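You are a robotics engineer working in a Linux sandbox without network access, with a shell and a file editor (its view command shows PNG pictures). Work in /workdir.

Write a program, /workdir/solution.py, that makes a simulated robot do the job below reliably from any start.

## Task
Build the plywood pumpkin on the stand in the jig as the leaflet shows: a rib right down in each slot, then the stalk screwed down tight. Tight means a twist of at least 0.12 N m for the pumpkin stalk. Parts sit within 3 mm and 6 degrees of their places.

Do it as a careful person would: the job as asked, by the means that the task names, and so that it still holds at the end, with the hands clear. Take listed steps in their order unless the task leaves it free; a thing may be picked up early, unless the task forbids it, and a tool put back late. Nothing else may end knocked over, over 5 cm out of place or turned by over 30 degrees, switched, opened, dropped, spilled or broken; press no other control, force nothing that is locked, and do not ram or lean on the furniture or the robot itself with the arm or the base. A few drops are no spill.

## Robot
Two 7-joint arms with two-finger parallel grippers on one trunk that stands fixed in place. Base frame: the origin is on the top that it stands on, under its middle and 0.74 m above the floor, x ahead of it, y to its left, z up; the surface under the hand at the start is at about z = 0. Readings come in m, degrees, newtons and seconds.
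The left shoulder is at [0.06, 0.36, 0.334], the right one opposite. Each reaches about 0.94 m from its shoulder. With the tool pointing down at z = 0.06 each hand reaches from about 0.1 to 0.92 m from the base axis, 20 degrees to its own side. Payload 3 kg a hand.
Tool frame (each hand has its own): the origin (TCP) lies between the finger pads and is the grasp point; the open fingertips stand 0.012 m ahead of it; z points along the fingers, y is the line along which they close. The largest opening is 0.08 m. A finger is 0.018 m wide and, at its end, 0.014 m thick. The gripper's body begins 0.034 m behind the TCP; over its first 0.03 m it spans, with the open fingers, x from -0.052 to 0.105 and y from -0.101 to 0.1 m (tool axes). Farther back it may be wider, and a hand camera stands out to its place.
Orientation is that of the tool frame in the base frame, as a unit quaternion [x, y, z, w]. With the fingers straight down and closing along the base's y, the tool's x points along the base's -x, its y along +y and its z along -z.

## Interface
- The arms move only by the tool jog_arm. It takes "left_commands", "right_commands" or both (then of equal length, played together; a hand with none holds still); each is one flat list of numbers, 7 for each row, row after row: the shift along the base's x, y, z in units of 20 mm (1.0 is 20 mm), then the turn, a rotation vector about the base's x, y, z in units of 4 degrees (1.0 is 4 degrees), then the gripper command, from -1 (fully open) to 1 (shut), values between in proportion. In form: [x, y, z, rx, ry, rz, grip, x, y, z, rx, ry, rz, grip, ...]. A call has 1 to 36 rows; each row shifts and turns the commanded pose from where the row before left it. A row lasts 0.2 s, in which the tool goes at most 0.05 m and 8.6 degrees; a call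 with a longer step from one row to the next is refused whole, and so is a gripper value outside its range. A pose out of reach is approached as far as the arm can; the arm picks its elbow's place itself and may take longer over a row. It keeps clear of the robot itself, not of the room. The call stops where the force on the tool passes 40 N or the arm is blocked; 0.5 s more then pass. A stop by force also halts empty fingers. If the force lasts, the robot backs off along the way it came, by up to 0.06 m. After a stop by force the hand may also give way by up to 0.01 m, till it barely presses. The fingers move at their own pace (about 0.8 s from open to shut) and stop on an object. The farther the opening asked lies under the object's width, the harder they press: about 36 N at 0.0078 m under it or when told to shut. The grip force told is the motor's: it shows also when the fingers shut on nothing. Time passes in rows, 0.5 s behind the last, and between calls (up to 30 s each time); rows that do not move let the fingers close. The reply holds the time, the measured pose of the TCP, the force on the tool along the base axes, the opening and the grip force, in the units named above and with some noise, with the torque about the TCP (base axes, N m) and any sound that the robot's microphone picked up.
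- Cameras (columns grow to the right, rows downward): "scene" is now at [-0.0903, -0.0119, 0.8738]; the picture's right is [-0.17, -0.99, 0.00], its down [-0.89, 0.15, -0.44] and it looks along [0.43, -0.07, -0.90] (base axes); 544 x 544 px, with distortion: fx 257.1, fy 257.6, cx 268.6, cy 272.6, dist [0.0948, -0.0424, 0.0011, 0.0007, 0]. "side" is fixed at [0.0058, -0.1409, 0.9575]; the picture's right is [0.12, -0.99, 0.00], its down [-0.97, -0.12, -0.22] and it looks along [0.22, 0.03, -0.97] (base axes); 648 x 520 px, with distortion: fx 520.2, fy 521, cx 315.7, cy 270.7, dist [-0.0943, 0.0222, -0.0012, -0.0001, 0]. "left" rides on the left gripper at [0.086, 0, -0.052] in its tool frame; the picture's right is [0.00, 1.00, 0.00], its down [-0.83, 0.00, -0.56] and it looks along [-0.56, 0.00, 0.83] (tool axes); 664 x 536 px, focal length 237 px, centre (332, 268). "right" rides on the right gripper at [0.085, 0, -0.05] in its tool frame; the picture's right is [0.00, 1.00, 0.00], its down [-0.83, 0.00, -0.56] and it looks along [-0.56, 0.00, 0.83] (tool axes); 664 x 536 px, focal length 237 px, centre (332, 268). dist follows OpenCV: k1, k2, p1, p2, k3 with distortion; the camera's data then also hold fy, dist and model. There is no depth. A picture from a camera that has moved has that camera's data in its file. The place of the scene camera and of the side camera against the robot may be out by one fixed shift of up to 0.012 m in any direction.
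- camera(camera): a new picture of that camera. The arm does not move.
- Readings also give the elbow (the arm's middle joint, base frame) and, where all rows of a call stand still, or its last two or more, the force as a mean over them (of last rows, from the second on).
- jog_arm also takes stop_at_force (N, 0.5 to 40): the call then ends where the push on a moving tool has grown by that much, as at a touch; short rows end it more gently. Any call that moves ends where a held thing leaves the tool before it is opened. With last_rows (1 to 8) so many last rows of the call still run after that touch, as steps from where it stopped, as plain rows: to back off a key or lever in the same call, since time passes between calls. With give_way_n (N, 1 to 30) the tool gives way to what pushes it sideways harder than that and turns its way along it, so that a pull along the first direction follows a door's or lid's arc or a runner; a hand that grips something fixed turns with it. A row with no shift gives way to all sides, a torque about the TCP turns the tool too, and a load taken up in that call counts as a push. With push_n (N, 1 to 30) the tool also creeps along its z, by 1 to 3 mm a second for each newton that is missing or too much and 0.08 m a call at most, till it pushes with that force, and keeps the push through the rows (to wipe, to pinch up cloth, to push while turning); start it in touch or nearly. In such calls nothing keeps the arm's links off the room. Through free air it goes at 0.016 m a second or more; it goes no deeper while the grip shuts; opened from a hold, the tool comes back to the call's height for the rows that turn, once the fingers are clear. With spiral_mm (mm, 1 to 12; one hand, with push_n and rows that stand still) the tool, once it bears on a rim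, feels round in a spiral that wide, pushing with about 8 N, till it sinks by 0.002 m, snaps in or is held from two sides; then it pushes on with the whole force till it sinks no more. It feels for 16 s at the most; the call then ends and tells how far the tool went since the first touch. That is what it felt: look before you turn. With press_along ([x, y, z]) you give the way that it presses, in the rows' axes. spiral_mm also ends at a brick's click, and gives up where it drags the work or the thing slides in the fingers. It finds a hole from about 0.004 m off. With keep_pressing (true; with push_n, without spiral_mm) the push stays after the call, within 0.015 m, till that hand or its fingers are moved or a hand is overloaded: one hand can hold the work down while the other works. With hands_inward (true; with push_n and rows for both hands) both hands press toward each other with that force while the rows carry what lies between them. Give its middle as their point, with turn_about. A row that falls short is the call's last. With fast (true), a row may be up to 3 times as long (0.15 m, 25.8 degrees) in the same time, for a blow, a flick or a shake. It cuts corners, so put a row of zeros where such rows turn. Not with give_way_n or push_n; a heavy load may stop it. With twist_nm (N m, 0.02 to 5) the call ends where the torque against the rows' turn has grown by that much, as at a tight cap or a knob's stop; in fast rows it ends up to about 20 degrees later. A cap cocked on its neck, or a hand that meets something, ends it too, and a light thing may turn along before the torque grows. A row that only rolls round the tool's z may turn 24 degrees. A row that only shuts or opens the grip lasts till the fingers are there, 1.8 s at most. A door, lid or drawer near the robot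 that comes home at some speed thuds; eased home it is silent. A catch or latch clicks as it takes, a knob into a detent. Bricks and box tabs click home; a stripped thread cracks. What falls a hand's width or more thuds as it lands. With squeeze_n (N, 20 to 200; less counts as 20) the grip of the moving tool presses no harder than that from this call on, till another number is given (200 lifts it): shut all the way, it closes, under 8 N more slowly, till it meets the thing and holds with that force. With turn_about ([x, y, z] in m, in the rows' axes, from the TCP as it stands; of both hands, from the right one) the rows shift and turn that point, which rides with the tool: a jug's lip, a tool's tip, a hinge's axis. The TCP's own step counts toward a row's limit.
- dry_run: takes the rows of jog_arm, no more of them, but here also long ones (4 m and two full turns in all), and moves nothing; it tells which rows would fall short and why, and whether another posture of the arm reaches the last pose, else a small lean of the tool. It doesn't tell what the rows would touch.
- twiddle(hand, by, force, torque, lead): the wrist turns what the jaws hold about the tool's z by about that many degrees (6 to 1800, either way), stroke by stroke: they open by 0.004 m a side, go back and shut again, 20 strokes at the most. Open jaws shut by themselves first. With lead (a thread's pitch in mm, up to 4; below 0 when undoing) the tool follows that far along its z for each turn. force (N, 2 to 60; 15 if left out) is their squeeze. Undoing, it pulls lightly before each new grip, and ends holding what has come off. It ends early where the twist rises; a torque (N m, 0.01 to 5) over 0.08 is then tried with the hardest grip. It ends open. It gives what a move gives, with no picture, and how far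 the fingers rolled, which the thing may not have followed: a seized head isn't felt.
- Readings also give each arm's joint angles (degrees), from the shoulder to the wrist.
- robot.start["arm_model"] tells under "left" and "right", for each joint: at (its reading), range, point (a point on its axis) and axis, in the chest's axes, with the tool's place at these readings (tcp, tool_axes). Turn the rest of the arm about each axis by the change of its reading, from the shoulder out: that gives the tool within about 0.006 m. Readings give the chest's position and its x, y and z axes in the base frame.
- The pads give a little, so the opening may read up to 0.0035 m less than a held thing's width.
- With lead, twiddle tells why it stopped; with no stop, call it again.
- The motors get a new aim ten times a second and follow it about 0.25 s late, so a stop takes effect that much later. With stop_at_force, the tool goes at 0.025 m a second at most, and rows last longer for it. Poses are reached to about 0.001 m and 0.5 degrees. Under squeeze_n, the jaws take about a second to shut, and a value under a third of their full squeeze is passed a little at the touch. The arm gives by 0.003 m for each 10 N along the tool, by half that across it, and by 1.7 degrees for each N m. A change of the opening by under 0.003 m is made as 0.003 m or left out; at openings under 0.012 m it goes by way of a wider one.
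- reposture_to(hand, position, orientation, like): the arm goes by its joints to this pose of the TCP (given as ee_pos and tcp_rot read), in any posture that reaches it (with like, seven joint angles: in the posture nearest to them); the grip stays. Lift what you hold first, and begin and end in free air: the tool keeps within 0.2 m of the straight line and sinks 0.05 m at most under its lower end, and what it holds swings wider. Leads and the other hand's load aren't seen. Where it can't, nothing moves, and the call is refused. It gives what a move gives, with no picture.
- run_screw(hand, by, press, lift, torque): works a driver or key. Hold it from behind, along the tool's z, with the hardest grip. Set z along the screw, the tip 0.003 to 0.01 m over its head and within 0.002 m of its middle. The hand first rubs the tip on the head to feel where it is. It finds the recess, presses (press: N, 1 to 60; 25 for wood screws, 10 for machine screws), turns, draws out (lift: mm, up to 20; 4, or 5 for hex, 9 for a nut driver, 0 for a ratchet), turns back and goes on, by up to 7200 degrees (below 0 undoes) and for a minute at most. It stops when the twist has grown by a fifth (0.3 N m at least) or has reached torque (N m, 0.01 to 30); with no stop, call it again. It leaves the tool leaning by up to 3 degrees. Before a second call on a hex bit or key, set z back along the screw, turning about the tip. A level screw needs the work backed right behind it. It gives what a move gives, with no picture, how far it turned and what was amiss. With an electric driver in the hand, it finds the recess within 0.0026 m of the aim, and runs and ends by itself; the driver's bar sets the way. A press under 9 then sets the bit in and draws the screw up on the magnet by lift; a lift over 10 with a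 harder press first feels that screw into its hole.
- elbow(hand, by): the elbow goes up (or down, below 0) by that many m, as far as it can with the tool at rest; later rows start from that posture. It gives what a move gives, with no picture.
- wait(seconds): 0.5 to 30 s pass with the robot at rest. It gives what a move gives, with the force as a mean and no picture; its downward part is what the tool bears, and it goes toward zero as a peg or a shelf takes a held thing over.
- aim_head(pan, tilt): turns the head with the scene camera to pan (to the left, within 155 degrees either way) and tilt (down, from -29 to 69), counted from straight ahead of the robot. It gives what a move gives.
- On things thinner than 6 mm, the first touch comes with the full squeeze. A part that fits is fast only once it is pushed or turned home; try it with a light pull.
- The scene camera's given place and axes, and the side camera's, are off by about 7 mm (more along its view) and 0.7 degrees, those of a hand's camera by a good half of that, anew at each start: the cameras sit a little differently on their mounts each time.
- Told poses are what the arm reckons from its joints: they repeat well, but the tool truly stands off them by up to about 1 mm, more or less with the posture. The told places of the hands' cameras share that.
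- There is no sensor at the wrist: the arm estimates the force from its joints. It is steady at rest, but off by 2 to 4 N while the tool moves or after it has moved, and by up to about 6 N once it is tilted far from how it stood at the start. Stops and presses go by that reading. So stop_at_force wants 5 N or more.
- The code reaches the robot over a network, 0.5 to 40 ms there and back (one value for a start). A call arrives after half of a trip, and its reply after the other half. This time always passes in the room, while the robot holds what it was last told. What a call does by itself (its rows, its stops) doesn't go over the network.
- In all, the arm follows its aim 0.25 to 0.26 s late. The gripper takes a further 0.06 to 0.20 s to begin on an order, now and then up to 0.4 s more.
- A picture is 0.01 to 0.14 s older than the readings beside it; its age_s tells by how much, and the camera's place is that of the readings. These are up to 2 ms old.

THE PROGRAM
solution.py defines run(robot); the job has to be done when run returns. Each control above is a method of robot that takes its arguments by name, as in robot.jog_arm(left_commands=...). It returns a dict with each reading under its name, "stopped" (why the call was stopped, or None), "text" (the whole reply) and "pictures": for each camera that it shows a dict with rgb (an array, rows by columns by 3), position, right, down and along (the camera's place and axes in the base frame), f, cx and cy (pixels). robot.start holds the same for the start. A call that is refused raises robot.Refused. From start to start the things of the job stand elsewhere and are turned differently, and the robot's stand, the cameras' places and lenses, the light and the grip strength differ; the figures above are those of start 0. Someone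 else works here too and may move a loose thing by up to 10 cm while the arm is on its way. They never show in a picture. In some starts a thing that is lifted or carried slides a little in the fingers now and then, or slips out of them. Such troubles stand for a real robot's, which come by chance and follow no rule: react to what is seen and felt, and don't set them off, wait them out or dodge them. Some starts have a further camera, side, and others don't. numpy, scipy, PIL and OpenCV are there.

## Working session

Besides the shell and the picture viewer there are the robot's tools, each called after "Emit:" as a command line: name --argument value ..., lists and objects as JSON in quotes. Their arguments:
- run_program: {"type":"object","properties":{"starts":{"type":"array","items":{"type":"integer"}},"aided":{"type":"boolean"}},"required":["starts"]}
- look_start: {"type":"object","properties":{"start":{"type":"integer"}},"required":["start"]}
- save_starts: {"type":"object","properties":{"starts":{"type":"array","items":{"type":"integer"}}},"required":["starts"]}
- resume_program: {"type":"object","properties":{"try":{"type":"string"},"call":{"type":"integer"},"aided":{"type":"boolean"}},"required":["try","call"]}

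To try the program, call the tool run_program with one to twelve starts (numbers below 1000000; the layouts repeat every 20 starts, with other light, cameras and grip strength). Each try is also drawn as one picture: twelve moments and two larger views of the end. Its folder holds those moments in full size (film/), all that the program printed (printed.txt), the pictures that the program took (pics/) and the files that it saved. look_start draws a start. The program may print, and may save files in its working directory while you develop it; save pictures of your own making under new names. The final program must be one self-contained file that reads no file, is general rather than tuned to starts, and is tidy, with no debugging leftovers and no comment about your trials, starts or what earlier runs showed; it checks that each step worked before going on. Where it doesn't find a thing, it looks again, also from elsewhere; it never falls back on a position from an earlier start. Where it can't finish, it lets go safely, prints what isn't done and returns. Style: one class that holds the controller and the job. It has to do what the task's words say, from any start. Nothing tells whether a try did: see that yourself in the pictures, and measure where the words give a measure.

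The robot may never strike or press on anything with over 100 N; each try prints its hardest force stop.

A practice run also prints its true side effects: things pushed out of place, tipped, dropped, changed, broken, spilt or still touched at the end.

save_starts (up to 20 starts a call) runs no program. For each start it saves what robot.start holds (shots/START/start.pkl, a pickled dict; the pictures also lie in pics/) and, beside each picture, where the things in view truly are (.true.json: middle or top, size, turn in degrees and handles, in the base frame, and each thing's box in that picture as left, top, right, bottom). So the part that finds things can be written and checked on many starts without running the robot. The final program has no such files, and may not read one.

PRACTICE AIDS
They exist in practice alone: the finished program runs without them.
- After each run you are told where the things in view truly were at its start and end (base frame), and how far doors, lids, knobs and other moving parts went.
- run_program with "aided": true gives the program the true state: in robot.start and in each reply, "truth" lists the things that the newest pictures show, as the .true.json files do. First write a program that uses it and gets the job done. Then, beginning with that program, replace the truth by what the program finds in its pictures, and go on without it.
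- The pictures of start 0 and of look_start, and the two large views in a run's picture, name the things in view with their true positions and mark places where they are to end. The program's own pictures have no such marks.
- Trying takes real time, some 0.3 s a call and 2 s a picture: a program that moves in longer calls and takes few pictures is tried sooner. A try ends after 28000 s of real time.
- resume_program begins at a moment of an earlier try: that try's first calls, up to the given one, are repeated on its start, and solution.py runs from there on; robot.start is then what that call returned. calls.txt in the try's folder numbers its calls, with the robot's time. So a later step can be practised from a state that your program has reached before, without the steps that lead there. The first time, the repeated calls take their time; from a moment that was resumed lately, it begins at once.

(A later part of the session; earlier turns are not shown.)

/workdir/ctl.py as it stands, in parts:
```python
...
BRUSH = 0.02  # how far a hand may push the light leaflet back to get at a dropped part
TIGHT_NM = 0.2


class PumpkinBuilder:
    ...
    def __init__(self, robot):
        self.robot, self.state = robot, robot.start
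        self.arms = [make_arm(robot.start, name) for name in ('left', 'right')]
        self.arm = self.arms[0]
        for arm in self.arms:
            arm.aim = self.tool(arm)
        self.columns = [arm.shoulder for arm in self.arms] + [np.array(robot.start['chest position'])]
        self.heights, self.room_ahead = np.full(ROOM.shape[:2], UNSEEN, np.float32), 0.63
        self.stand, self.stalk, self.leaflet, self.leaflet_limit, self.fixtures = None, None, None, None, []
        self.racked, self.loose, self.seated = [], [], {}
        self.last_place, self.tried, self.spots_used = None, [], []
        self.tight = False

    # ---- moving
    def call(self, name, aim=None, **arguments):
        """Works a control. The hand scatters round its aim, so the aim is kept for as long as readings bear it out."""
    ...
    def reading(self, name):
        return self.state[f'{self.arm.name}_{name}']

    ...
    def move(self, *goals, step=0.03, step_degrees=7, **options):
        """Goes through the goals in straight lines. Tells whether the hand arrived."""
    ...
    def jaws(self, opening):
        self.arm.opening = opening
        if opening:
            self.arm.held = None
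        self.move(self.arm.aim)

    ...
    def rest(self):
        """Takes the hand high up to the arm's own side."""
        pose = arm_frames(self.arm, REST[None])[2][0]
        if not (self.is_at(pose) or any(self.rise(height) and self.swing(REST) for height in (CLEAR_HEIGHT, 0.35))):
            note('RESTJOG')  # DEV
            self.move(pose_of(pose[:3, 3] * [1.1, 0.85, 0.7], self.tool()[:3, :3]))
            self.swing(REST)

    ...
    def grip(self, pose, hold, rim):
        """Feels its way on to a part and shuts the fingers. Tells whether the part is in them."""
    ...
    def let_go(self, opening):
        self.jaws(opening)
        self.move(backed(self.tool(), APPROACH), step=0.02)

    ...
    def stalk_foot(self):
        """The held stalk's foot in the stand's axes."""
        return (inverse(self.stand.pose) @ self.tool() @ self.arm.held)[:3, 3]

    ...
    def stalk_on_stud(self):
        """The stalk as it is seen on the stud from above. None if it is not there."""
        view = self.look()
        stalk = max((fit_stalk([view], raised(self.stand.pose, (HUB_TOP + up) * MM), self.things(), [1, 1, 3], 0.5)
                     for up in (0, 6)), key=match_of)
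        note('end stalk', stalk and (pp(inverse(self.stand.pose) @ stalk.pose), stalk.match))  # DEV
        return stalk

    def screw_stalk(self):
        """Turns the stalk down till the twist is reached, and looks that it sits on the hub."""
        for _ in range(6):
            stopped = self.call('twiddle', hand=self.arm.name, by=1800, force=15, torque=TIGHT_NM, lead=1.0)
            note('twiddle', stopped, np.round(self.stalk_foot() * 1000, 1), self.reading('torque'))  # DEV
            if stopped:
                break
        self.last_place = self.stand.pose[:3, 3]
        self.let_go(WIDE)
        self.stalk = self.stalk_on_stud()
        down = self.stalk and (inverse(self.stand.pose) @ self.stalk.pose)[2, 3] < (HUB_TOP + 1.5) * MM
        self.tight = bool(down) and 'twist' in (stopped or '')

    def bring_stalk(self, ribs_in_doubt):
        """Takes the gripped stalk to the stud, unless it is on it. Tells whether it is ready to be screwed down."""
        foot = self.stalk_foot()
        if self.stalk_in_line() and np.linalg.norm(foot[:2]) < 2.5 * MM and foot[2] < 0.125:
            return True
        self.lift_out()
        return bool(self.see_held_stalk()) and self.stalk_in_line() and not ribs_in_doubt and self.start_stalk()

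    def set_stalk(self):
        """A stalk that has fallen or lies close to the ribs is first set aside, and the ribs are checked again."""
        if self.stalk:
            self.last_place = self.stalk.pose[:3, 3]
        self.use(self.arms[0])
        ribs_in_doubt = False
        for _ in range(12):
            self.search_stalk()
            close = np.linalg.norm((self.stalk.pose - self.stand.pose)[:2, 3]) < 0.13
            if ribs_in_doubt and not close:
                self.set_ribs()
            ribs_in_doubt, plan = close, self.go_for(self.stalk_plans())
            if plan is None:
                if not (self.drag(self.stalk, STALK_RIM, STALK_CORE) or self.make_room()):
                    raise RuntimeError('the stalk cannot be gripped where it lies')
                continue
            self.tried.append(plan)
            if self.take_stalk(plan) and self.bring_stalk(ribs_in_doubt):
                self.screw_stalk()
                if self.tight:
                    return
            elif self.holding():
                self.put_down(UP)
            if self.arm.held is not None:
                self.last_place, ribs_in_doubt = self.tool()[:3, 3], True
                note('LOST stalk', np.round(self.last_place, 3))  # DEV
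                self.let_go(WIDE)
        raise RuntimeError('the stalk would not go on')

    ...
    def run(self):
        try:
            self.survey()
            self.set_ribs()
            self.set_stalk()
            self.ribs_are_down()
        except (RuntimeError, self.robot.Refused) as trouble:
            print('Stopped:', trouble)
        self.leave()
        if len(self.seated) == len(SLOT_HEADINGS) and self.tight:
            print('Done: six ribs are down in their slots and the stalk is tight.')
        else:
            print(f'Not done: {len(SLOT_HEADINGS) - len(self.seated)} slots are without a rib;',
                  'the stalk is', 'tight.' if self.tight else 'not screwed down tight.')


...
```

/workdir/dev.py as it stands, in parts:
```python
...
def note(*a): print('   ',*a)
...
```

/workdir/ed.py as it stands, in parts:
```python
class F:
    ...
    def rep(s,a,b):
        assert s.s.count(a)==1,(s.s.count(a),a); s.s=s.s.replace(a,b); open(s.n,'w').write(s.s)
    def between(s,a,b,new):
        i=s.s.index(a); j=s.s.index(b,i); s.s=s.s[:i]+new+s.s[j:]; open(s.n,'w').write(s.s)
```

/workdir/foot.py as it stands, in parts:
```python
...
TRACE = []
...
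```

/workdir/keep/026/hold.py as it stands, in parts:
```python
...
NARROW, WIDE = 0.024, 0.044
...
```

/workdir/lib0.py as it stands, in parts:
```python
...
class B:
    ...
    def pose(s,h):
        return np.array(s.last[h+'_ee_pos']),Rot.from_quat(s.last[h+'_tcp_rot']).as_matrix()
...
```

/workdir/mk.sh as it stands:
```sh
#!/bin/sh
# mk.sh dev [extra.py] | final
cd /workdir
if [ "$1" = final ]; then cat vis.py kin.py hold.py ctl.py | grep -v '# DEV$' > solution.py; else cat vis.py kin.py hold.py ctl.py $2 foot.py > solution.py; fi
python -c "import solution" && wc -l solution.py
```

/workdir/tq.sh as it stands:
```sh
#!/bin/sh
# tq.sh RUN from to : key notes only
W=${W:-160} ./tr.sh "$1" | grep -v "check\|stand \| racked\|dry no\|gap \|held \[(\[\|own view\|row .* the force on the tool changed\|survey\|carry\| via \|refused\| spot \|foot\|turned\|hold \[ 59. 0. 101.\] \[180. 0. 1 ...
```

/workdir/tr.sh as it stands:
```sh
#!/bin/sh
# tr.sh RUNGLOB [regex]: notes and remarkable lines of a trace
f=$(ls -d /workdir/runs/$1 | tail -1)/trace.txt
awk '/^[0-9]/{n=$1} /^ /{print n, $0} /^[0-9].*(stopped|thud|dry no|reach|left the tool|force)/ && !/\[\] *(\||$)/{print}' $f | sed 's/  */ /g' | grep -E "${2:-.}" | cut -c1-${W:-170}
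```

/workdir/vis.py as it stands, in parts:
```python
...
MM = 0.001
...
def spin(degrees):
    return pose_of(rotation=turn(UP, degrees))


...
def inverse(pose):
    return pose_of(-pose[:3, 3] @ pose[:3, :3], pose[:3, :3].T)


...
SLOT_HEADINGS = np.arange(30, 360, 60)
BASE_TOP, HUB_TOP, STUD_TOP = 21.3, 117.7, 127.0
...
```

Emit:
resume_program --try "035_start103" --call 284 --aided true

```text
start 103: the program ran to its end; ended at 490 s after 17 calls; force stops 0; side effects: none; picture: runs/039_start103/film.png
truly, at the start (base frame, m): pumpkin rib middle [0.3, 0.051, 0.067], turned 90.0 degrees; pumpkin rib middle [0.365, 0.051, 0.067], turned 90.0 degrees; pumpkin rib middle [0.43, 0.051, 0.067], turned 90.0 degrees; pumpkin rib middle [0.3, -0.321, 0.067], turned -90.0 degrees; pumpkin rib middle [0.365, -0.321, 0.067], turned -90.0 degrees; pumpkin rib middle [0.43, -0.321, 0.067], turned -90.0 degrees; pumpkin stalk middle [0.126, -0.123, 0.021], turned 130.0 degrees; pumpkin leaflet middle [0.59, -0.116, 0.133], turned -85.0 degrees; slotted oak stand middle [0.365, -0.135, 0.064], turned -90.0 degrees; bow-tie wedge middle [0.395, 0.2, 0.007], turned -20.0 degrees
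truly, at the end (base frame, m): pumpkin rib middle [0.322, -0.109, 0.067], turned 149.0 degrees; pumpkin rib middle [0.366, -0.085, 0.067], turned 89.0 degrees; pumpkin rib middle [0.409, -0.111, 0.067], turned 30.0 degrees; pumpkin rib middle [0.321, -0.159, 0.067], turned -151.0 degrees; pumpkin rib middle [0.364, -0.185, 0.067], turned -91.0 degrees; pumpkin rib middle [0.408, -0.161, 0.067], turned -31.0 degrees; pumpkin stalk middle [0.365, -0.135, 0.139], turned -28.0 degrees; slotted oak stand middle [0.365, -0.135, 0.064], turned -91.0 degrees; pumpkin leaflet middle [0.59, -0.116, 0.133], turned -85.0 degrees; bow-tie wedge middle [0.395, 0.2, 0.007], turned -20.0 degrees; bow-tie wedge middle [0.325, 0.2, 0.007], turned -120.0 degrees; grooved frame rail middle [0.36, 0.27, 0.011], turned 0.0 degrees
open hand -173.8 tz 0.03 w 0.0376 stalk -25.0 [0.118, 0.16] stand -90.0 
shut hand -173.8 tz 0.04 w 0.0236 stalk -25.0 [0.118, 0.16] stand -90.0 
0 hand -174.5 tz 0.15 w 0.0236 stalk -26.0 [0.118, 0.16] stand -91.0 
1 hand -175.3 tz 0.19 w 0.0236 stalk -26.0 [0.118, 0.16] stand -91.0 
2 hand -176.1 tz 0.24 w 0.0236 stalk -27.0 [0.118, 0.16] stand -91.0 
3 hand -177.5 tz 0.2 w 0.0236 stalk -28.0 [0.118, 0.16] stand -91.0 
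4 hand -177.8 tz 0.42 w 0.0236 stalk -29.0 [0.118, 0.16] stand -91.0 
5 hand -178.9 tz 0.48 w 0.0236 stalk -29.0 [0.118, 0.16] stand -91.0 
6 hand -179.7 tz 0.55 w 0.0236 stalk -29.0 [0.118, 0.16] stand -91.0 
7 hand 178.9 tz 0.43 w 0.0236 stalk -29.0 [0.118, 0.16] stand -91.0 
8 hand 178.2 tz 0.48 w 0.0236 stalk -29.0 [0.118, 0.16] stand -91.0 
9 hand 177.1 tz 0.41 w 0.0236 stalk -29.0 [0.118, 0.16] stand -91.0 
10 hand 176.3 tz 0.43 w 0.0236 stalk -29.0 [0.118, 0.16] stand -91.0 
11 hand 175.1 tz 0.38 w 0.0234 stalk -29.0 [0.118, 0.16] stand -91.0 
12 hand 174.2 tz 0.37 w 0.0234 stalk -29.0 [0.118, 0.16] stand -91.0 
13 hand 173.0 tz 0.34 w 0.0232 stalk -29.0 [0.118, 0.16] stand -91.0 
open hand 172.5 tz 0.03 w 0.0442 stalk -28.0 [0.118, 0.16] stand -91.0 
-0.3579  pecks 0
```

Emit:
resume_program --try "035_start100" --call 302 --aided true

```text
start 100: the program ran to its end; ended at 483 s after 17 calls; force stops 0; side effects: none; picture: runs/040_start100/film.png
truly, at the start (base frame, m): pumpkin rib middle [0.3, 0.051, 0.067], turned 90.0 degrees; pumpkin rib middle [0.365, 0.051, 0.067], turned 90.0 degrees; pumpkin rib middle [0.43, 0.051, 0.067], turned 90.0 degrees; pumpkin rib middle [0.3, -0.321, 0.067], turned -90.0 degrees; pumpkin rib middle [0.365, -0.321, 0.067], turned -90.0 degrees; pumpkin rib middle [0.43, -0.321, 0.067], turned -90.0 degrees; pumpkin stalk middle [0.17, -0.247, 0.021], turned -78.0 degrees; pumpkin leaflet middle [0.59, -0.081, 0.133], turned -85.0 degrees; slotted oak stand middle [0.365, -0.135, 0.064], turned -90.0 degrees; bow-tie wedge middle [0.395, 0.2, 0.007], turned -20.0 degrees; bow-tie wedge middle [0.325, 0.2, 0.007], turned -120.0 degrees; grooved frame rail middle [0.36, 0.27, 0.011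], turned 0.0 degrees
truly, at the end (base frame, m): pumpkin rib middle [0.322, -0.109, 0.067], turned 149.0 degrees; pumpkin rib middle [0.366, -0.085, 0.067], turned 89.0 degrees; pumpkin rib middle [0.409, -0.111, 0.067], turned 29.0 degrees; pumpkin rib middle [0.321, -0.159, 0.067], turned -151.0 degrees; pumpkin rib middle [0.364, -0.185, 0.067], turned -91.0 degrees; pumpkin rib middle [0.408, -0.161, 0.067], turned -31.0 degrees; pumpkin stalk middle [0.365, -0.135, 0.139], turned -37.0 degrees; slotted oak stand middle [0.365, -0.135, 0.064], turned -91.0 degrees; pumpkin leaflet middle [0.59, -0.081, 0.133], turned -85.0 degrees; bow-tie wedge middle [0.395, 0.2, 0.007], turned -20.0 degrees; bow-tie wedge middle [0.325, 0.2, 0.007], turned -120.0 degrees; grooved frame rail middle [0.36, 0.27, 0.011], turned 0.0 degrees
open hand -177.1 tz 0.2 w 0.0364 stalk -35.0 [0.118, 0.16] stand -89.0 
shut hand -177.1 tz 0.22 w 0.0234 stalk -35.0 [0.118, 0.16] stand -90.0 
0 hand -177.8 tz 0.33 w 0.0234 stalk -36.0 [0.118, 0.16] stand -90.0 
1 hand -178.5 tz 0.38 w 0.0234 stalk -36.0 [0.118, 0.16] stand -90.0 
2 hand -179.2 tz 0.54 w 0.0234 stalk -37.0 [0.118, 0.16] stand -91.0 
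3 hand -179.9 tz 0.62 w 0.0234 stalk -37.0 [0.118, 0.16] stand -91.0 
4 hand 178.9 tz 0.59 w 0.0234 stalk -37.0 [0.118, 0.16] stand -91.0 
5 hand 177.8 tz 0.59 w 0.0235 stalk -37.0 [0.118, 0.16] stand -91.0 
6 hand 177.0 tz 0.62 w 0.0235 stalk -37.0 [0.118, 0.16] stand -91.0 
7 hand 175.6 tz 0.55 w 0.0237 stalk -37.0 [0.118, 0.16] stand -91.0 
8 hand 174.8 tz 0.51 w 0.0237 stalk -37.0 [0.118, 0.16] stand -91.0 
9 hand 173.9 tz 0.56 w 0.0237 stalk -37.0 [0.118, 0.16] stand -91.0 
10 hand 172.9 tz 0.5 w 0.0237 stalk -37.0 [0.118, 0.16] stand -91.0 
11 hand 172.0 tz 0.5 w 0.0237 stalk -37.0 [0.118, 0.16] stand -91.0 
12 hand 170.5 tz 0.48 w 0.0237 stalk -37.0 [0.118, 0.16] stand -91.0 
13 hand 169.6 tz 0.47 w 0.0235 stalk -37.0 [0.118, 0.16] stand -91.0 
open hand 169.1 tz 0.09 w 0.0436 stalk -37.0 [0.118, 0.16] stand -91.0 
-0.3581  pecks 0
```

```bash
cd /workdir; cat > e10.py <<'E'
from ed import F
f=F('ctl.py')
f.rep("""TIGHT_NM = 0.2
""","""TIGHT_NM = 0.12
""")
f.rep("""        self.tight = False
""","""        self.twist = 0.0
""")
f.between("""    def screw_stalk(self):""","""    def bring_stalk(self""",'''    def torque(self):
        """The torque about the upright, with the hand at rest."""
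        self.call('wait', self.arm.aim, seconds=0.5)
        return self.reading('torque')[2]

    def tighten_stalk(self):
        """Turns the stalk on by single degrees in the hardest grip. Gives the twist that goes as the fingers open."""
        self.jaws(0)
        slack = loaded = self.torque()
        for _ in range(10):
            self.move(self.arm.aim @ spin(1))
            loaded = self.torque()
            note('twist', round(loaded - slack, 2))  # DEV
            if loaded - slack > 2.5 * TIGHT_NM:
                break
        self.jaws(WIDE)
        return loaded - self.torque()

    def screw_stalk(self):
        """Turns the stalk down and tight. Gives the twist reached, or 0 if the stalk is not then seen on the hub."""
        for _ in range(6):
            stopped = self.call('twiddle', hand=self.arm.name, by=1800, force=15, torque=1.5 * TIGHT_NM, lead=1.0)
            note('twiddle', stopped, np.round(self.stalk_foot() * 1000, 1), self.reading('torque'))  # DEV
            twist = self.tighten_stalk() if stopped else 0.0
            stopped and note('TWIST%.2f' % twist)  # DEV
            if twist > 1.5 * TIGHT_NM:
                break
        self.last_place = self.stand.pose[:3, 3]
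        self.let_go(WIDE)
        self.stalk = self.stalk_on_stud()
        down = self.stalk and (inverse(self.stand.pose) @ self.stalk.pose)[2, 3] < (HUB_TOP + 1.5) * MM
        return twist if down else 0.0

''')
f.rep("""                self.screw_stalk()
                if self.tight:
                    return
""","""                self.twist = self.screw_stalk()
                if self.twist > TIGHT_NM:
                    return
""")
f.rep("""        if len(self.seated) == len(SLOT_HEADINGS) and self.tight:
            print('Done: six ribs are down in their slots and the stalk is tight.')
        else:
            print(f'Not done: {len(SLOT_HEADINGS) - len(self.seated)} slots are without a rib;',
                  'the stalk is', 'tight.' if self.tight else 'not screwed down tight.')
""","""        missing, tight = len(SLOT_HEADINGS) - len(self.seated), self.twist > TIGHT_NM
        print('Done:' if tight and not missing else 'Not done:',
              f'slots without a rib: {missing};' if missing else 'all ribs are down in their slots;',
              f'the stalk is tight ({self.twist:.2f} N m).' if tight else 'the stalk is not screwed down tight.')
""")
E
cat ed.py; python e10.py; grep -n "def screw_stalk" -A22 ctl.py | head -30; grep -n "self.tight\b" ctl.py
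```

```text
class F:
    def __init__(s,n): s.n=n; s.s=open(n).read()
    def rep(s,a,b):
        assert s.s.count(a)==1,(s.s.count(a),a); s.s=s.s.replace(a,b); open(s.n,'w').write(s.s)
    def between(s,a,b,new):
        i=s.s.index(a); j=s.s.index(b,i); s.s=s.s[:i]+new+s.s[j:]; open(s.n,'w').write(s.s)
1110:    def screw_stalk(self):
1111-        """Turns the stalk down and tight. Gives the twist reached, or 0 if the stalk is not then seen on the hub."""
1112-        for _ in range(6):
1113-            stopped = self.call('twiddle', hand=self.arm.name, by=1800, force=15, torque=1.5 * TIGHT_NM, lead=1.0)
1114-            note('twiddle', stopped, np.round(self.stalk_foot() * 1000, 1), self.reading('torque'))  # DEV
1115-            twist = self.tighten_stalk() if stopped else 0.0
1116-            stopped and note('TWIST%.2f' % twist)  # DEV
1117-            if twist > 1.5 * TIGHT_NM:
1118-                break
1119-        self.last_place = self.stand.pose[:3, 3]
1120-        self.let_go(WIDE)
1121-        self.stalk = self.stalk_on_stud()
1122-        down = self.stalk and (inverse(self.stand.pose) @ self.stalk.pose)[2, 3] < (HUB_TOP + 1.5) * MM
1123-        return twist if down else 0.0
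1124-
1125-    def bring_stalk(self, ribs_in_doubt):
1126-        """Takes the gripped stalk to the stud, unless it is on it. Tells whether it is ready to be screwed down."""
1127-        foot = self.stalk_foot()
1128-        if self.stalk_in_line() and np.linalg.norm(foot[:2]) < 2.5 * MM and foot[2] < 0.125:
1129-            return True
1130-        self.lift_out()
1131-        return bool(self.see_held_stalk()) and self.stalk_in_line() and not ribs_in_doubt and self.start_stalk()
1132-
```

```bash
cd /workdir; cat > e11.py <<'E'
from ed import F
f=F('ctl.py')
f.rep("""            twist = self.tighten_stalk() if stopped else 0.0
            stopped and note('TWIST%.2f' % twist)  # DEV
            if twist > 1.5 * TIGHT_NM:
                break
        self.last_place""","""            if stopped:
                break
        twist = self.tighten_stalk() if 'twist' in (stopped or '') else 0.0
        self.last_place""")
f.rep("torque=1.5 * TIGHT_NM, lead","torque=ENOUGH_NM, lead")
f.rep("loaded - slack > 2.5 * TIGHT_NM","loaded - slack > AIMED_NM")
f.rep("TIGHT_NM = 0.12\n","ENOUGH_NM, AIMED_NM = 0.18, 0.3  # the stalk needs 0.12 N m; the rest allows for the error of the torque reading\n")
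f.rep("if self.twist > TIGHT_NM:","if self.twist > ENOUGH_NM:")
f.rep("self.twist > TIGHT_NM\n","self.twist > ENOUGH_NM\n")
E
python e11.py; grep -n "TIGHT_NM" ctl.py; cat > x.py <<'E'


class Watch(PumpkinBuilder):
    def tighten_stalk(self):
        def yaws():
            T = self.state.get('truth', [])
            return [t['yaw'] for n in ('stalk', 'stand') for t in T if n in t['name']]
        a = yaws(); twist = super().tighten_stalk(); b = yaws()
        self.jaws(0); slack = self.torque(); seen = []
        for _ in range(7):
            self.move(self.arm.aim @ spin(1)); seen.append(round(self.torque() - slack, 2))
        self.jaws(WIDE)
        print('twist', round(twist, 2), 'after twiddle', a, 'after tighten', b, 'after slip test', yaws(), seen, [l.split()[1] for l in TRACE if l.startswith('    twist')])
        return twist
def run(robot):
    Watch(robot).run()
E
./mk.sh dev x.py
```

```text
2236 solution.py
```

Emit:
run_program --starts '[112,113,114,115,116,119]' --aided true

```text
start 112: the program ran to its end; ended at 693 s after 516 calls; force stops 0; side effects: none; picture: runs/041_start112/film.png
truly, at the start (base frame, m): pumpkin rib middle [0.3, 0.051, 0.067], turned 90.0 degrees; pumpkin rib middle [0.365, 0.051, 0.067], turned 90.0 degrees; pumpkin rib middle [0.43, 0.051, 0.067], turned 90.0 degrees; pumpkin rib middle [0.3, -0.321, 0.067], turned -90.0 degrees; pumpkin rib middle [0.365, -0.321, 0.067], turned -90.0 degrees; pumpkin rib middle [0.43, -0.321, 0.067], turned -90.0 degrees; pumpkin stalk middle [0.181, -0.117, 0.021], turned 103.0 degrees; pumpkin leaflet middle [0.594, -0.03, 0.133], turned -87.0 degrees; bow-tie wedge middle [0.395, 0.2, 0.007], turned -20.0 degrees; slotted oak stand middle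 [0.365, -0.135, 0.064], turned -90.0 degrees; bow-tie wedge middle [0.325, 0.2, 0.007], turned -120.0 degrees; grooved frame rail middle [0.36, 0.27, 0.011], turned 0.0 degrees; grooved frame rail middle [0.36, 0.34, 0.011], turned 0.0 degrees
truly, at the end (base frame, m): pumpkin rib middle [0.322, -0.109, 0.067], turned 150.0 degrees; pumpkin rib middle [0.366, -0.085, 0.067], turned 89.0 degrees; pumpkin rib middle [0.409, -0.111, 0.067], turned 29.0 degrees; pumpkin rib middle [0.321, -0.159, 0.067], turned -151.0 degrees; pumpkin rib middle [0.364, -0.185, 0.067], turned -91.0 degrees; pumpkin rib middle [0.408, -0.161, 0.067], turned -31.0 degrees; pumpkin stalk middle [0.365, -0.135, 0.139], turned -101.0 degrees
twist 0.49 after twiddle [-98.0, -89.0] after tighten [-101.0, -91.0] after slip test [-101.0, -91.0] [0.37, 0.48, 0.46, 0.48, 0.42, 0.42, 0.45] ['0.25', '0.21', '0.28', '0.58']
Done: all ribs are down in their slots; the stalk is tight (0.49 N m).
-0.3751 LOST ASIDE LOST pecks 7

start 113: the program ran to its end; ended at 515 s after 355 calls; force stops 0; side effects: none; picture: runs/041_start113/film.png
truly, at the start (base frame, m): pumpkin rib middle [0.25, 0.051, 0.067], turned 90.0 degrees; pumpkin rib middle [0.315, 0.051, 0.067], turned 90.0 degrees; pumpkin rib middle [0.38, 0.051, 0.067], turned 90.0 degrees; pumpkin rib middle [0.25, -0.321, 0.067], turned -90.0 degrees; pumpkin rib middle [0.315, -0.321, 0.067], turned -90.0 degrees; pumpkin rib middle [0.38, -0.321, 0.067], turned -90.0 degrees; pumpkin stalk middle [0.163, -0.212, 0.021], turned 121.0 degrees; pumpkin leaflet middle [0.526, -0.142, 0.133], turned -93.0 degrees; slotted oak stand middle [0.315, -0.135, 0.064], turned -90.0 degrees; bow-tie wedge middle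 [0.345, 0.2, 0.007], turned -20.0 degrees; bow-tie wedge middle [0.275, 0.2, 0.007], turned -120.0 degrees
truly, at the end (base frame, m): pumpkin rib middle [0.272, -0.109, 0.067], turned 148.0 degrees; pumpkin rib middle [0.316, -0.085, 0.067], turned 89.0 degrees; pumpkin rib middle [0.359, -0.111, 0.067], turned 29.0 degrees; pumpkin rib middle [0.271, -0.159, 0.067], turned -151.0 degrees; pumpkin rib middle [0.314, -0.185, 0.067], turned -91.0 degrees; pumpkin rib middle [0.358, -0.161, 0.067], turned -31.0 degrees; pumpkin stalk middle [0.315, -0.135, 0.139], turned -172.0 degrees
twist 0.44 after twiddle [-171.0, -90.0] after tighten [-172.0, -91.0] after slip test [-172.0, -91.0] [0.38, 0.36, 0.33, 0.34, 0.33, 0.41, 0.47] ['0.09', '0.27', '0.5']
Done: all ribs are down in their slots; the stalk is tight (0.44 N m).
-0.395  pecks 6

start 114: the program ran to its end; ended at 644 s after 456 calls; force stops 0; side effects: none; picture: runs/041_start114/film.png
truly, at the start (base frame, m): pumpkin rib middle [0.3, 0.051, 0.067], turned 90.0 degrees; pumpkin rib middle [0.365, 0.051, 0.067], turned 90.0 degrees; pumpkin rib middle [0.43, 0.051, 0.067], turned 90.0 degrees; pumpkin rib middle [0.3, -0.321, 0.067], turned -90.0 degrees; pumpkin rib middle [0.365, -0.321, 0.067], turned -90.0 degrees; pumpkin rib middle [0.43, -0.321, 0.067], turned -90.0 degrees; pumpkin stalk middle [0.229, -0.311, 0.021], turned 127.0 degrees; pumpkin leaflet middle [0.583, -0.149, 0.133], turned -97.0 degrees; bow-tie wedge middle [0.395, 0.2, 0.007], turned -20.0 degrees; slotted oak stand middle [0.365, -0.135, 0.064], turned -90.0 degrees; bow-tie wedge middle [0.325, 0.2, 0.007], turned -120.0 degrees; grooved frame rail middle [0.36, 0.27, 0.011], turned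 0.0 degrees
truly, at the end (base frame, m): pumpkin rib middle [0.322, -0.109, 0.067], turned 149.0 degrees; pumpkin rib middle [0.366, -0.085, 0.067], turned 89.0 degrees; pumpkin rib middle [0.409, -0.111, 0.067], turned 29.0 degrees; pumpkin rib middle [0.364, -0.185, 0.067], turned -91.0 degrees; pumpkin rib middle [0.408, -0.161, 0.067], turned -31.0 degrees; pumpkin rib middle [0.321, -0.159, 0.067], turned -151.0 degrees; pumpkin stalk middle [0.365, -0.135, 0.139], turned -100.0 degrees
twist 0.57 after twiddle [-98.0, -90.0] after tighten [-100.0, -91.0] after slip test [-100.0, -91.0] [0.47, 0.54, 0.51, 0.53, 0.43, 0.44, 0.45] ['-0.06', '0.14', '0.53']
Done: all ribs are down in their slots; the stalk is tight (0.57 N m).
-0.3751 PUTBACK LOST FOUND STALK pecks 17

start 115: the program ran to its end; ended at 508 s after 335 calls; force stops 0; side effects: none; picture: runs/041_start115/film.png
truly, at the start (base frame, m): pumpkin rib middle [0.3, 0.051, 0.067], turned 90.0 degrees; pumpkin rib middle [0.365, 0.051, 0.067], turned 90.0 degrees; pumpkin rib middle [0.43, 0.051, 0.067], turned 90.0 degrees; pumpkin rib middle [0.3, -0.321, 0.067], turned -90.0 degrees; pumpkin rib middle [0.365, -0.321, 0.067], turned -90.0 degrees; pumpkin rib middle [0.43, -0.321, 0.067], turned -90.0 degrees; pumpkin stalk middle [0.142, -0.16, 0.021], turned -35.0 degrees; pumpkin leaflet middle [0.595, -0.029, 0.133], turned -95.0 degrees; bow-tie wedge middle [0.395, 0.2, 0.007], turned -20.0 degrees; slotted oak stand middle [0.365, -0.135, 0.064], turned -90.0 degrees; bow-tie wedge middle [0.325, 0.2, 0.007], turned -120.0 degrees; grooved frame rail middle [0.36, 0.27, 0.011], turned 0.0 degrees; grooved frame rail middle [0.36, 0.34, 0.011], turned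 0.0 degrees
truly, at the end (base frame, m): pumpkin rib middle [0.322, -0.109, 0.067], turned 149.0 degrees; pumpkin rib middle [0.366, -0.084, 0.067], turned 89.0 degrees; pumpkin rib middle [0.409, -0.111, 0.067], turned 29.0 degrees; pumpkin rib middle [0.321, -0.159, 0.067], turned -151.0 degrees; pumpkin rib middle [0.364, -0.185, 0.067], turned -91.0 degrees; pumpkin rib middle [0.408, -0.161, 0.067], turned -31.0 degrees; pumpkin stalk middle [0.365, -0.135, 0.139], turned -69.0 degrees
twist 0.28 after twiddle [-67.0, -89.0] after tighten [-69.0, -91.0] after slip test [-69.0, -91.0] [0.33, 0.42, 0.34, 0.29, 0.31, 0.24, 0.28] ['0.2', '0.2', '0.32']
Done: all ribs are down in their slots; the stalk is tight (0.28 N m).
-0.3759  pecks 7

start 116: the program ran to its end; ended at 498 s after 327 calls; force stops 0; side effects: none; picture: runs/041_start116/film.png
truly, at the start (base frame, m): pumpkin rib middle [0.3, 0.051, 0.067], turned 90.0 degrees; pumpkin rib middle [0.365, 0.051, 0.067], turned 90.0 degrees; pumpkin rib middle [0.43, 0.051, 0.067], turned 90.0 degrees; pumpkin rib middle [0.3, -0.321, 0.067], turned -90.0 degrees; pumpkin rib middle [0.365, -0.321, 0.067], turned -90.0 degrees; pumpkin rib middle [0.43, -0.321, 0.067], turned -90.0 degrees; pumpkin stalk middle [0.229, -0.231, 0.021], turned -105.0 degrees; pumpkin leaflet middle [0.584, -0.225, 0.133], turned -100.0 degrees; bow-tie wedge middle [0.395, 0.2, 0.007], turned -20.0 degrees; slotted oak stand middle [0.365, -0.135, 0.064], turned -90.0 degrees; bow-tie wedge middle [0.325, 0.2, 0.007], turned -120.0 degrees; grooved frame rail middle [0.36, 0.27, 0.011], turned 0.0 degrees
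truly, at the end (base frame, m): pumpkin rib middle [0.322, -0.109, 0.067], turned 149.0 degrees; pumpkin rib middle [0.366, -0.085, 0.067], turned 90.0 degrees; pumpkin rib middle [0.409, -0.111, 0.067], turned 29.0 degrees; pumpkin rib middle [0.321, -0.16, 0.067], turned -150.0 degrees; pumpkin rib middle [0.364, -0.185, 0.067], turned -91.0 degrees; pumpkin rib middle [0.408, -0.161, 0.067], turned -31.0 degrees; pumpkin stalk middle [0.365, -0.135, 0.139], turned -74.0 degrees
twist 0.41 after twiddle [-74.0, -90.0] after tighten [-74.0, -91.0] after slip test [-74.0, -91.0] [0.32, 0.29, 0.23, 0.22, 0.2, 0.19, 0.24] ['0.12', '0.34']
Done: all ribs are down in their slots; the stalk is tight (0.41 N m).
-0.376  pecks 6

start 119: the program ran to its end; ended at 576 s after 401 calls; force stops 0; side effects: none; picture: runs/041_start119/film.png
truly, at the start (base frame, m): pumpkin rib middle [0.3, 0.001, 0.067], turned 90.0 degrees; pumpkin rib middle [0.365, 0.001, 0.067], turned 90.0 degrees; pumpkin rib middle [0.43, 0.001, 0.067], turned 90.0 degrees; pumpkin rib middle [0.3, -0.371, 0.067], turned -90.0 degrees; pumpkin rib middle [0.365, -0.371, 0.067], turned -90.0 degrees; pumpkin rib middle [0.43, -0.371, 0.067], turned -90.0 degrees; pumpkin stalk middle [0.136, -0.257, 0.021], turned 167.0 degrees; pumpkin leaflet middle [0.585, -0.246, 0.133], turned -82.0 degrees; slotted oak stand middle [0.365, -0.185, 0.064], turned -90.0 degrees; bow-tie wedge middle [0.395, 0.15, 0.007], turned -20.0 degrees; bow-tie wedge middle [0.325, 0.15, 0.007], turned -120.0 degrees; grooved frame rail middle [0.36, 0.22, 0.011], turned 0.0 degrees
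truly, at the end (base frame, m): pumpkin rib middle [0.322, -0.159, 0.067], turned 149.0 degrees; pumpkin rib middle [0.366, -0.135, 0.067], turned 89.0 degrees; pumpkin rib middle [0.409, -0.161, 0.067], turned 29.0 degrees; pumpkin rib middle [0.321, -0.209, 0.067], turned -151.0 degrees; pumpkin rib middle [0.364, -0.235, 0.067], turned -91.0 degrees; pumpkin rib middle [0.408, -0.211, 0.067], turned -31.0 degrees; pumpkin stalk middle [0.365, -0.185, 0.139], turned -169.0 degrees
twist 0.33 after twiddle [-166.0, -89.0] after tighten [-169.0, -91.0] after slip test [-169.0, -91.0] [0.43, 0.61, 0.58, 0.59, 0.55, 0.6, 0.59] ['0.07', '0.03', '0.08', '0.34']
Done: all ribs are down in their slots; the stalk is tight (0.33 N m).
-0.4051 PUTBACK pecks 8
```

```bash
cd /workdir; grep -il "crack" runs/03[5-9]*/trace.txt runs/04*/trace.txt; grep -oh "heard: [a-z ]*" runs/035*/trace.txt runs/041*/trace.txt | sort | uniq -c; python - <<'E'
from ed import F
f=F('ctl.py')
f.rep('"""Turns the stalk on by single degrees in the hardest grip. Gives the twist that goes as the fingers open."""','"""Turns the stalk on, bit by bit, in the hardest grip. Gives the twist that goes as the fingers open."""')
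f.rep("""        for _ in range(10):
            self.move(self.arm.aim @ spin(1))""","""        for _ in range(20):
            self.move(self.arm.aim @ spin(0.5))""")
E
mkdir -p keep/041; cp vis.py kin.py hold.py ctl.py keep/041/; ./mk.sh final; awk 'length>120{print FNR": "length": "$0}' solution.py; python -m pyflakes solution.py 2>&1 | head; grep -n "note(\|DEV\|pp(\|pm(" solution.py
```

```text
      1 heard: thud
2126 solution.py
884: 121:     """Points (m) all along the edges of a block given in mm and in slanted rows on its faces, so no rib fits between."""
943: 121:              for (x, z), yaw, lean in product([(59, 101), (54, 108), (49, 114)], (0, 180), (0, -7, 7, -14, 14, -24, 24))]
963: 125: PRESSES = [Record(pose=hand_pose(0, yaw, lean) @ pose_of([0.009 * np.sign(lean), 0, -0.012]), opening=0, cost=abs(lean) / 10)
1249: 125:             strain[elbow_gap(arm, solve_arm(arm, np.array([self.lifted(pose) for pose in poses[possible]]))[0]) < 0] = np.inf
1281: 121:         return [int(slot) for slot in (first + np.array([0, 60, 120, -60, -120, -180])) % 360 if slot not in self.seated]
1285: 124:         space, strays, costs = self.space(but), [part for part in [*self.loose, self.stalk] if part and part is not but], {}
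1487: 122:                 costs = self.costs(arm, swept, hand_points(0), around).reshape(-1, 3).max(1) - 100 * free[choices].mean(1)
1580: 127:                 rib = (rough and fit_rib(near, [rough.pose], self.things(), 3, 3)) or find_loose_rib(near, spot, self.things())
1701: 126:             raise RuntimeError('a rib cannot be gripped where it lies' if self.loose + self.racked else 'a rib was not found')
1758: 123:                 rib = make_thing(RIB, own.tool @ flat_in_fingers(inverse(own.tool) @ rib.pose), [1.5, 1, 1.5], [1, 0.5, 1])
1835: 122:             line = goal @ pose_of(TENON + [tenon * MM, sideways * MM, 0], tilt) @ pose_of(-TENON) @ inverse(self.arm.held)
python3.13: No module named pyflakes
```

```bash
cd /workdir; W=170 ./tr.sh 041_start114 | grep -v "dry no\|survey\| via \|refused\|foot\|turned\|the force on the tool changed\|check\|stand \|racked" | cut -c1-170 | awk '/LOST/{f=1} f' | head -60; echo; W=170 ./tq.sh 041_start112 | cut -c1-170 | head -30
```

```text
234 LOST [ 0.258 -0.223 0.117]
256 leaflet [0.1 0.5 0.1] [ 0. -0.1 0. ] 0.92
256 spot [ 0.223 -0.247 0.014] ('[ 281.7 -176.6 4.1] [ 90. -0. -81.]', 0.76)
267 FOUND [ 281.5 -177. 4.2] [ 90.1 -0. -81.1] [ 0.22 -0.245 0.004] 0.75 1.21
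267 loose plans 95 [19.2 19.3 20. 20.1]
272 plan left 19.2 hold [71.8 11.5 56.4] [ 29.6 -65.1 62.8] 0.036 lean 22 [51.4, 40.3, 18.4, 104.9, 16.4, 38.9, 73.6]
273 pre ('[ 1.3 0.4 -0.2] [-0.1 -0.6 -0.1]', 0.72)
280 edge held ('[-0.9 -0.6 1.6] [-0.4 1.1 0.6]', 0.86)
288 edge held ('[ 0.4 0.5 -0.3] [ 0.4 -0.2 -0.3]', 0.92)
288 meet left [326. 83.9 200.3] [70.3 52.1 19.7] 29.5 taker [ 49. 0. 114.] [180. -24. -0.]
302 held [([[0.0, 0.1, -0.0], [0.0, 0.1, -0.0]], 0.71, 0.8), ([[0.2, 0.2, -0.2], [0.0, 0.1, -0.3]], 0.75, 0.8)]
302 carry by travel
309 held [([[-0.0, -0.4, -0.0], [-0.0, 0.1, -0.0]], 0.91, 0.8), ([[0.1, -0.4, -0.0], [-0.0, 0.1, -0.1]], 0.91, 0.8)]
311 held [([[-0.0, 0.0, -0.0], [-0.0, 0.0, -0.0]], 0.92, 0.8), ([[0.1, 0.0, -0.2], [-0.1, 0.0, -0.3]], 0.92, 0.8)]
313 gap 13.0 [[0.0, -0.6], [0.4, -0.4]]
315 gap 13.3 [[0.4, 0.6], [0.2, 0.4]]
317 gap 13.4 [[0.0, 0.6], [-0.2, 0.1]]
319 gap 14.2 [[-0.3, -1.1], [-0.6, -0.4]]
321 held [([[-0.0, 0.1, -0.0], [-0.0, 0.0, -0.0]], 0.92, 0.8), ([[0.0, 0.1, -0.2], [-0.1, 0.0, -0.2]], 0.92, 0.8)]
323 gap 14.1 [[-0.1, -0.1], [0.3, 0.0]]
325 gap 14.4 [[0.2, -0.1], [0.1, -0.2]]
327 gap 14.0 [[-0.1, 1.2], [0.3, 1.3]]
329 gap 13.6 [[-0.0, -1.3], [0.4, -1.2]]
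331 gap 13.7 [[-0.8, 0.8], [0.2, 0.6]]
333 held [([[-0.0, 0.1, -0.0], [-0.0, 0.0, -0.0]], 0.89, 0.8), ([[-0.5, 0.0, 0.0], [-0.4, -0.0, 0.1]], 0.91, 0.8)]
335 gap 12.7 [[0.6, 0.0], [1.1, -0.1]]
337 gap 11.6 [[1.5, 0.0], [2.4, 0.1]]
339 gap 0.5 [[1.9, -0.2], [1.5, -0.0]]
374 stalk at [ 226.6 -315.3 -0.4] [0. 0. 6.8] 0.89
381 plan left 0.8 hold [ 0. 0. 28.] [ 180. 0. -105.] 0.044 lean 0 [34.5, 62.8, 55.3, 87.6, -56.8, 60.9, -82.9]
382 stalk near ('[ 226.9 -315.3 0.1] [ 0.1 -0.1 4. ]', 0.84)
388 held stalk [-0.2 0.1 28. ] [ 179.8 -0. -125.3] 0.74
395 STALK SLID
395 held stalk [-0. 0.1 27.8] [-179.4 -0.3 -136.4] 0.64
397 held stalk [ 0.1 0.2 27.8] [-179.9 -0.2 -134.2] 0.66
399 held stalk [ 0.1 0.2 27.9] [ 179.8 -0.3 -130.4] 0.78
400 ON [ 0.4 0. 124. ]
403 held stalk [ 0.2 0. 27.8] [ 179.6 -0.1 -129.7] 0.8
404 twil t521.0 [ 364.4 -134.2 149.3] w0.0356 F[0.6, -2.1, -1.0] ['hand', 'by', 'force', 'torque', 'lead'] ['fingers rolled: 1010.0', 'strokes: 7'] 
404 twiddle None [ 0.3 -0.4 120.9] [0.14, 0.0, 0.03]
405 twil t580.4 [ 365.3 -134.1 147.5] w0.0356 F[-0.9, -1.7, -1.4] ['hand', 'by', 'force', 'torque', 'lead'] ['fingers rolled: 900.0', 'strokes: 6'] 
405 twiddle None [ 0.8 -0.6 119.1] [-0.07, -0.12, -0.02]
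406 twil t604.3 [ 365.5 -135.5 147.1] w0.036 F[-1.1, -1.3, -1.8] ['hand', 'by', 'force', 'torque', 'lead'] ['fingers rolled: 111.0', 'strokes: 3', 'stopped: the twist at 
406 twiddle the twist at the wrist rose to the torque asked for [ 1.4 -1.6 118.7] [-0.08, 0.04, 0.07]
410 twist -0.06
412 twist 0.14
414 twist 0.53
436 end stalk ('[ 1.3 -1. 118. ] [ 0. 0.1 16.9]', 0.8683976550780558)

152 firm 13 -0.4
252 stalk at [ 181.5 -117.2 -0.3] [ 0. 0. -18.9] 0.87
257 plan left 0.8 hold [ 0. 0. 28.] [180. 0. 180.] 0.044 lean 0 [64.3, 18.5, 10.3, 138.2, -8.0, 24.1, -134.5]
258 stalk near ('[ 181.2 -117.6 0.1] [ 0. -0.1 -22.2]', 0.87)
264 held stalk [ 0.1 0.1 27.2] [179.5 0.1 165.1] 0.82
268 repl t318.4 [ 216.4 -127.9 213.2] w0.0 F[-1.1, 0.8, -1.0] ['hand', 'like', 'position', 'orientation'] ['heard: thud', 'stopped : the held thing left the tool; the com
268 LOST stalk [ 0.216 -0.128 0.213]
285 stalk at [250.6 -96. 24. ] [160. 68.9 15.5] 0.85
343 plan left 35.1 hold [ 7.5 2.4 -0.1] [ -0. -79. 18.] 0.062 lean 19 [-59.8, -24.3, 138.2, 148.6, 19.0, 1.1, 95.8]
344 stalk near ('[250.2 -95.8 25. ] [174.2 70.9 30.1]', 0.86)
348 ASIDE [-6. 10. 8.]
350 held stalk [-0.6 0.3 8.6] [-51.8 73.1 -52.7] 0.78
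356 put down [194. 143. 19.1] [ 15.7 -48.5 -80.9] lean 50 20.2
375 stalk at [218. 127.5 -0.5] [-0. -0. 25.3] 0.92
396 plan right 3.2 hold [ 0. 0. 28.] [-180. 0. -135.] 0.044 lean 0 [53.2, 21.3, 17.2, 134.5, -14.1, 25.8, 73.5]
397 stalk near ('[217.4 128.8 -0.1] [-0. 0. 29.8]', 0.85)
403 held stalk [ 1.2 0.1 27.7] [-179.8 -0.2 -139.1] 0.8
406 jogr t436.0 [217.5 128.9 179. ] w0.0 F[0.5, -2.4, -1.2] [] ['row 5 : the held thing left the tool; the commanded pose is '] 
406 LOST stalk [0.218 0.129 0.179]
423 stalk at [211.8 129.1 -0.3] [ 0. -0. 20.] 0.89
443 plan right 3.2 hold [ 0. 0. 28.] [180. 0. 45.] 0.044 lean 0 [54.1, 21.3, 17.1, 134.3, -14.1, 26.0, -176.0]
444 stalk near ('[211.2 129.3 0. ] [ 0. -0.1 21.1]', 0.8)
450 held stalk [-0.4 -0.1 27.8] [-179.8 0.1 58.8] 0.78
457 held stalk [-0.6 -0.2 27.7] [179.8 -0.3 57.4] 0.7
459 held stalk [-0.5 -0.2 27.7] [179.6 -0.6 57.4] 0.7
461 held stalk [-0.4 -0.2 27.6] [179.6 -0.4 57.9] 0.7
462 ON [ 0. -0.2 124. ]
465 held stalk [-0.5 -0. 27.7] [-180. -0.1 57.2] 0.79
466 twir t562.1 [ 365.4 -134.6 148.2] w0.0367 F[1.5, -2.1, -0.8] ['hand', 'by', 'force', 'torque', 'lead'] ['fingers rolled: 1020.0', 'strokes: 7'] 
466 twiddle None [ -2. -0. 120.] [0.09, 0.12, -0.05]
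```

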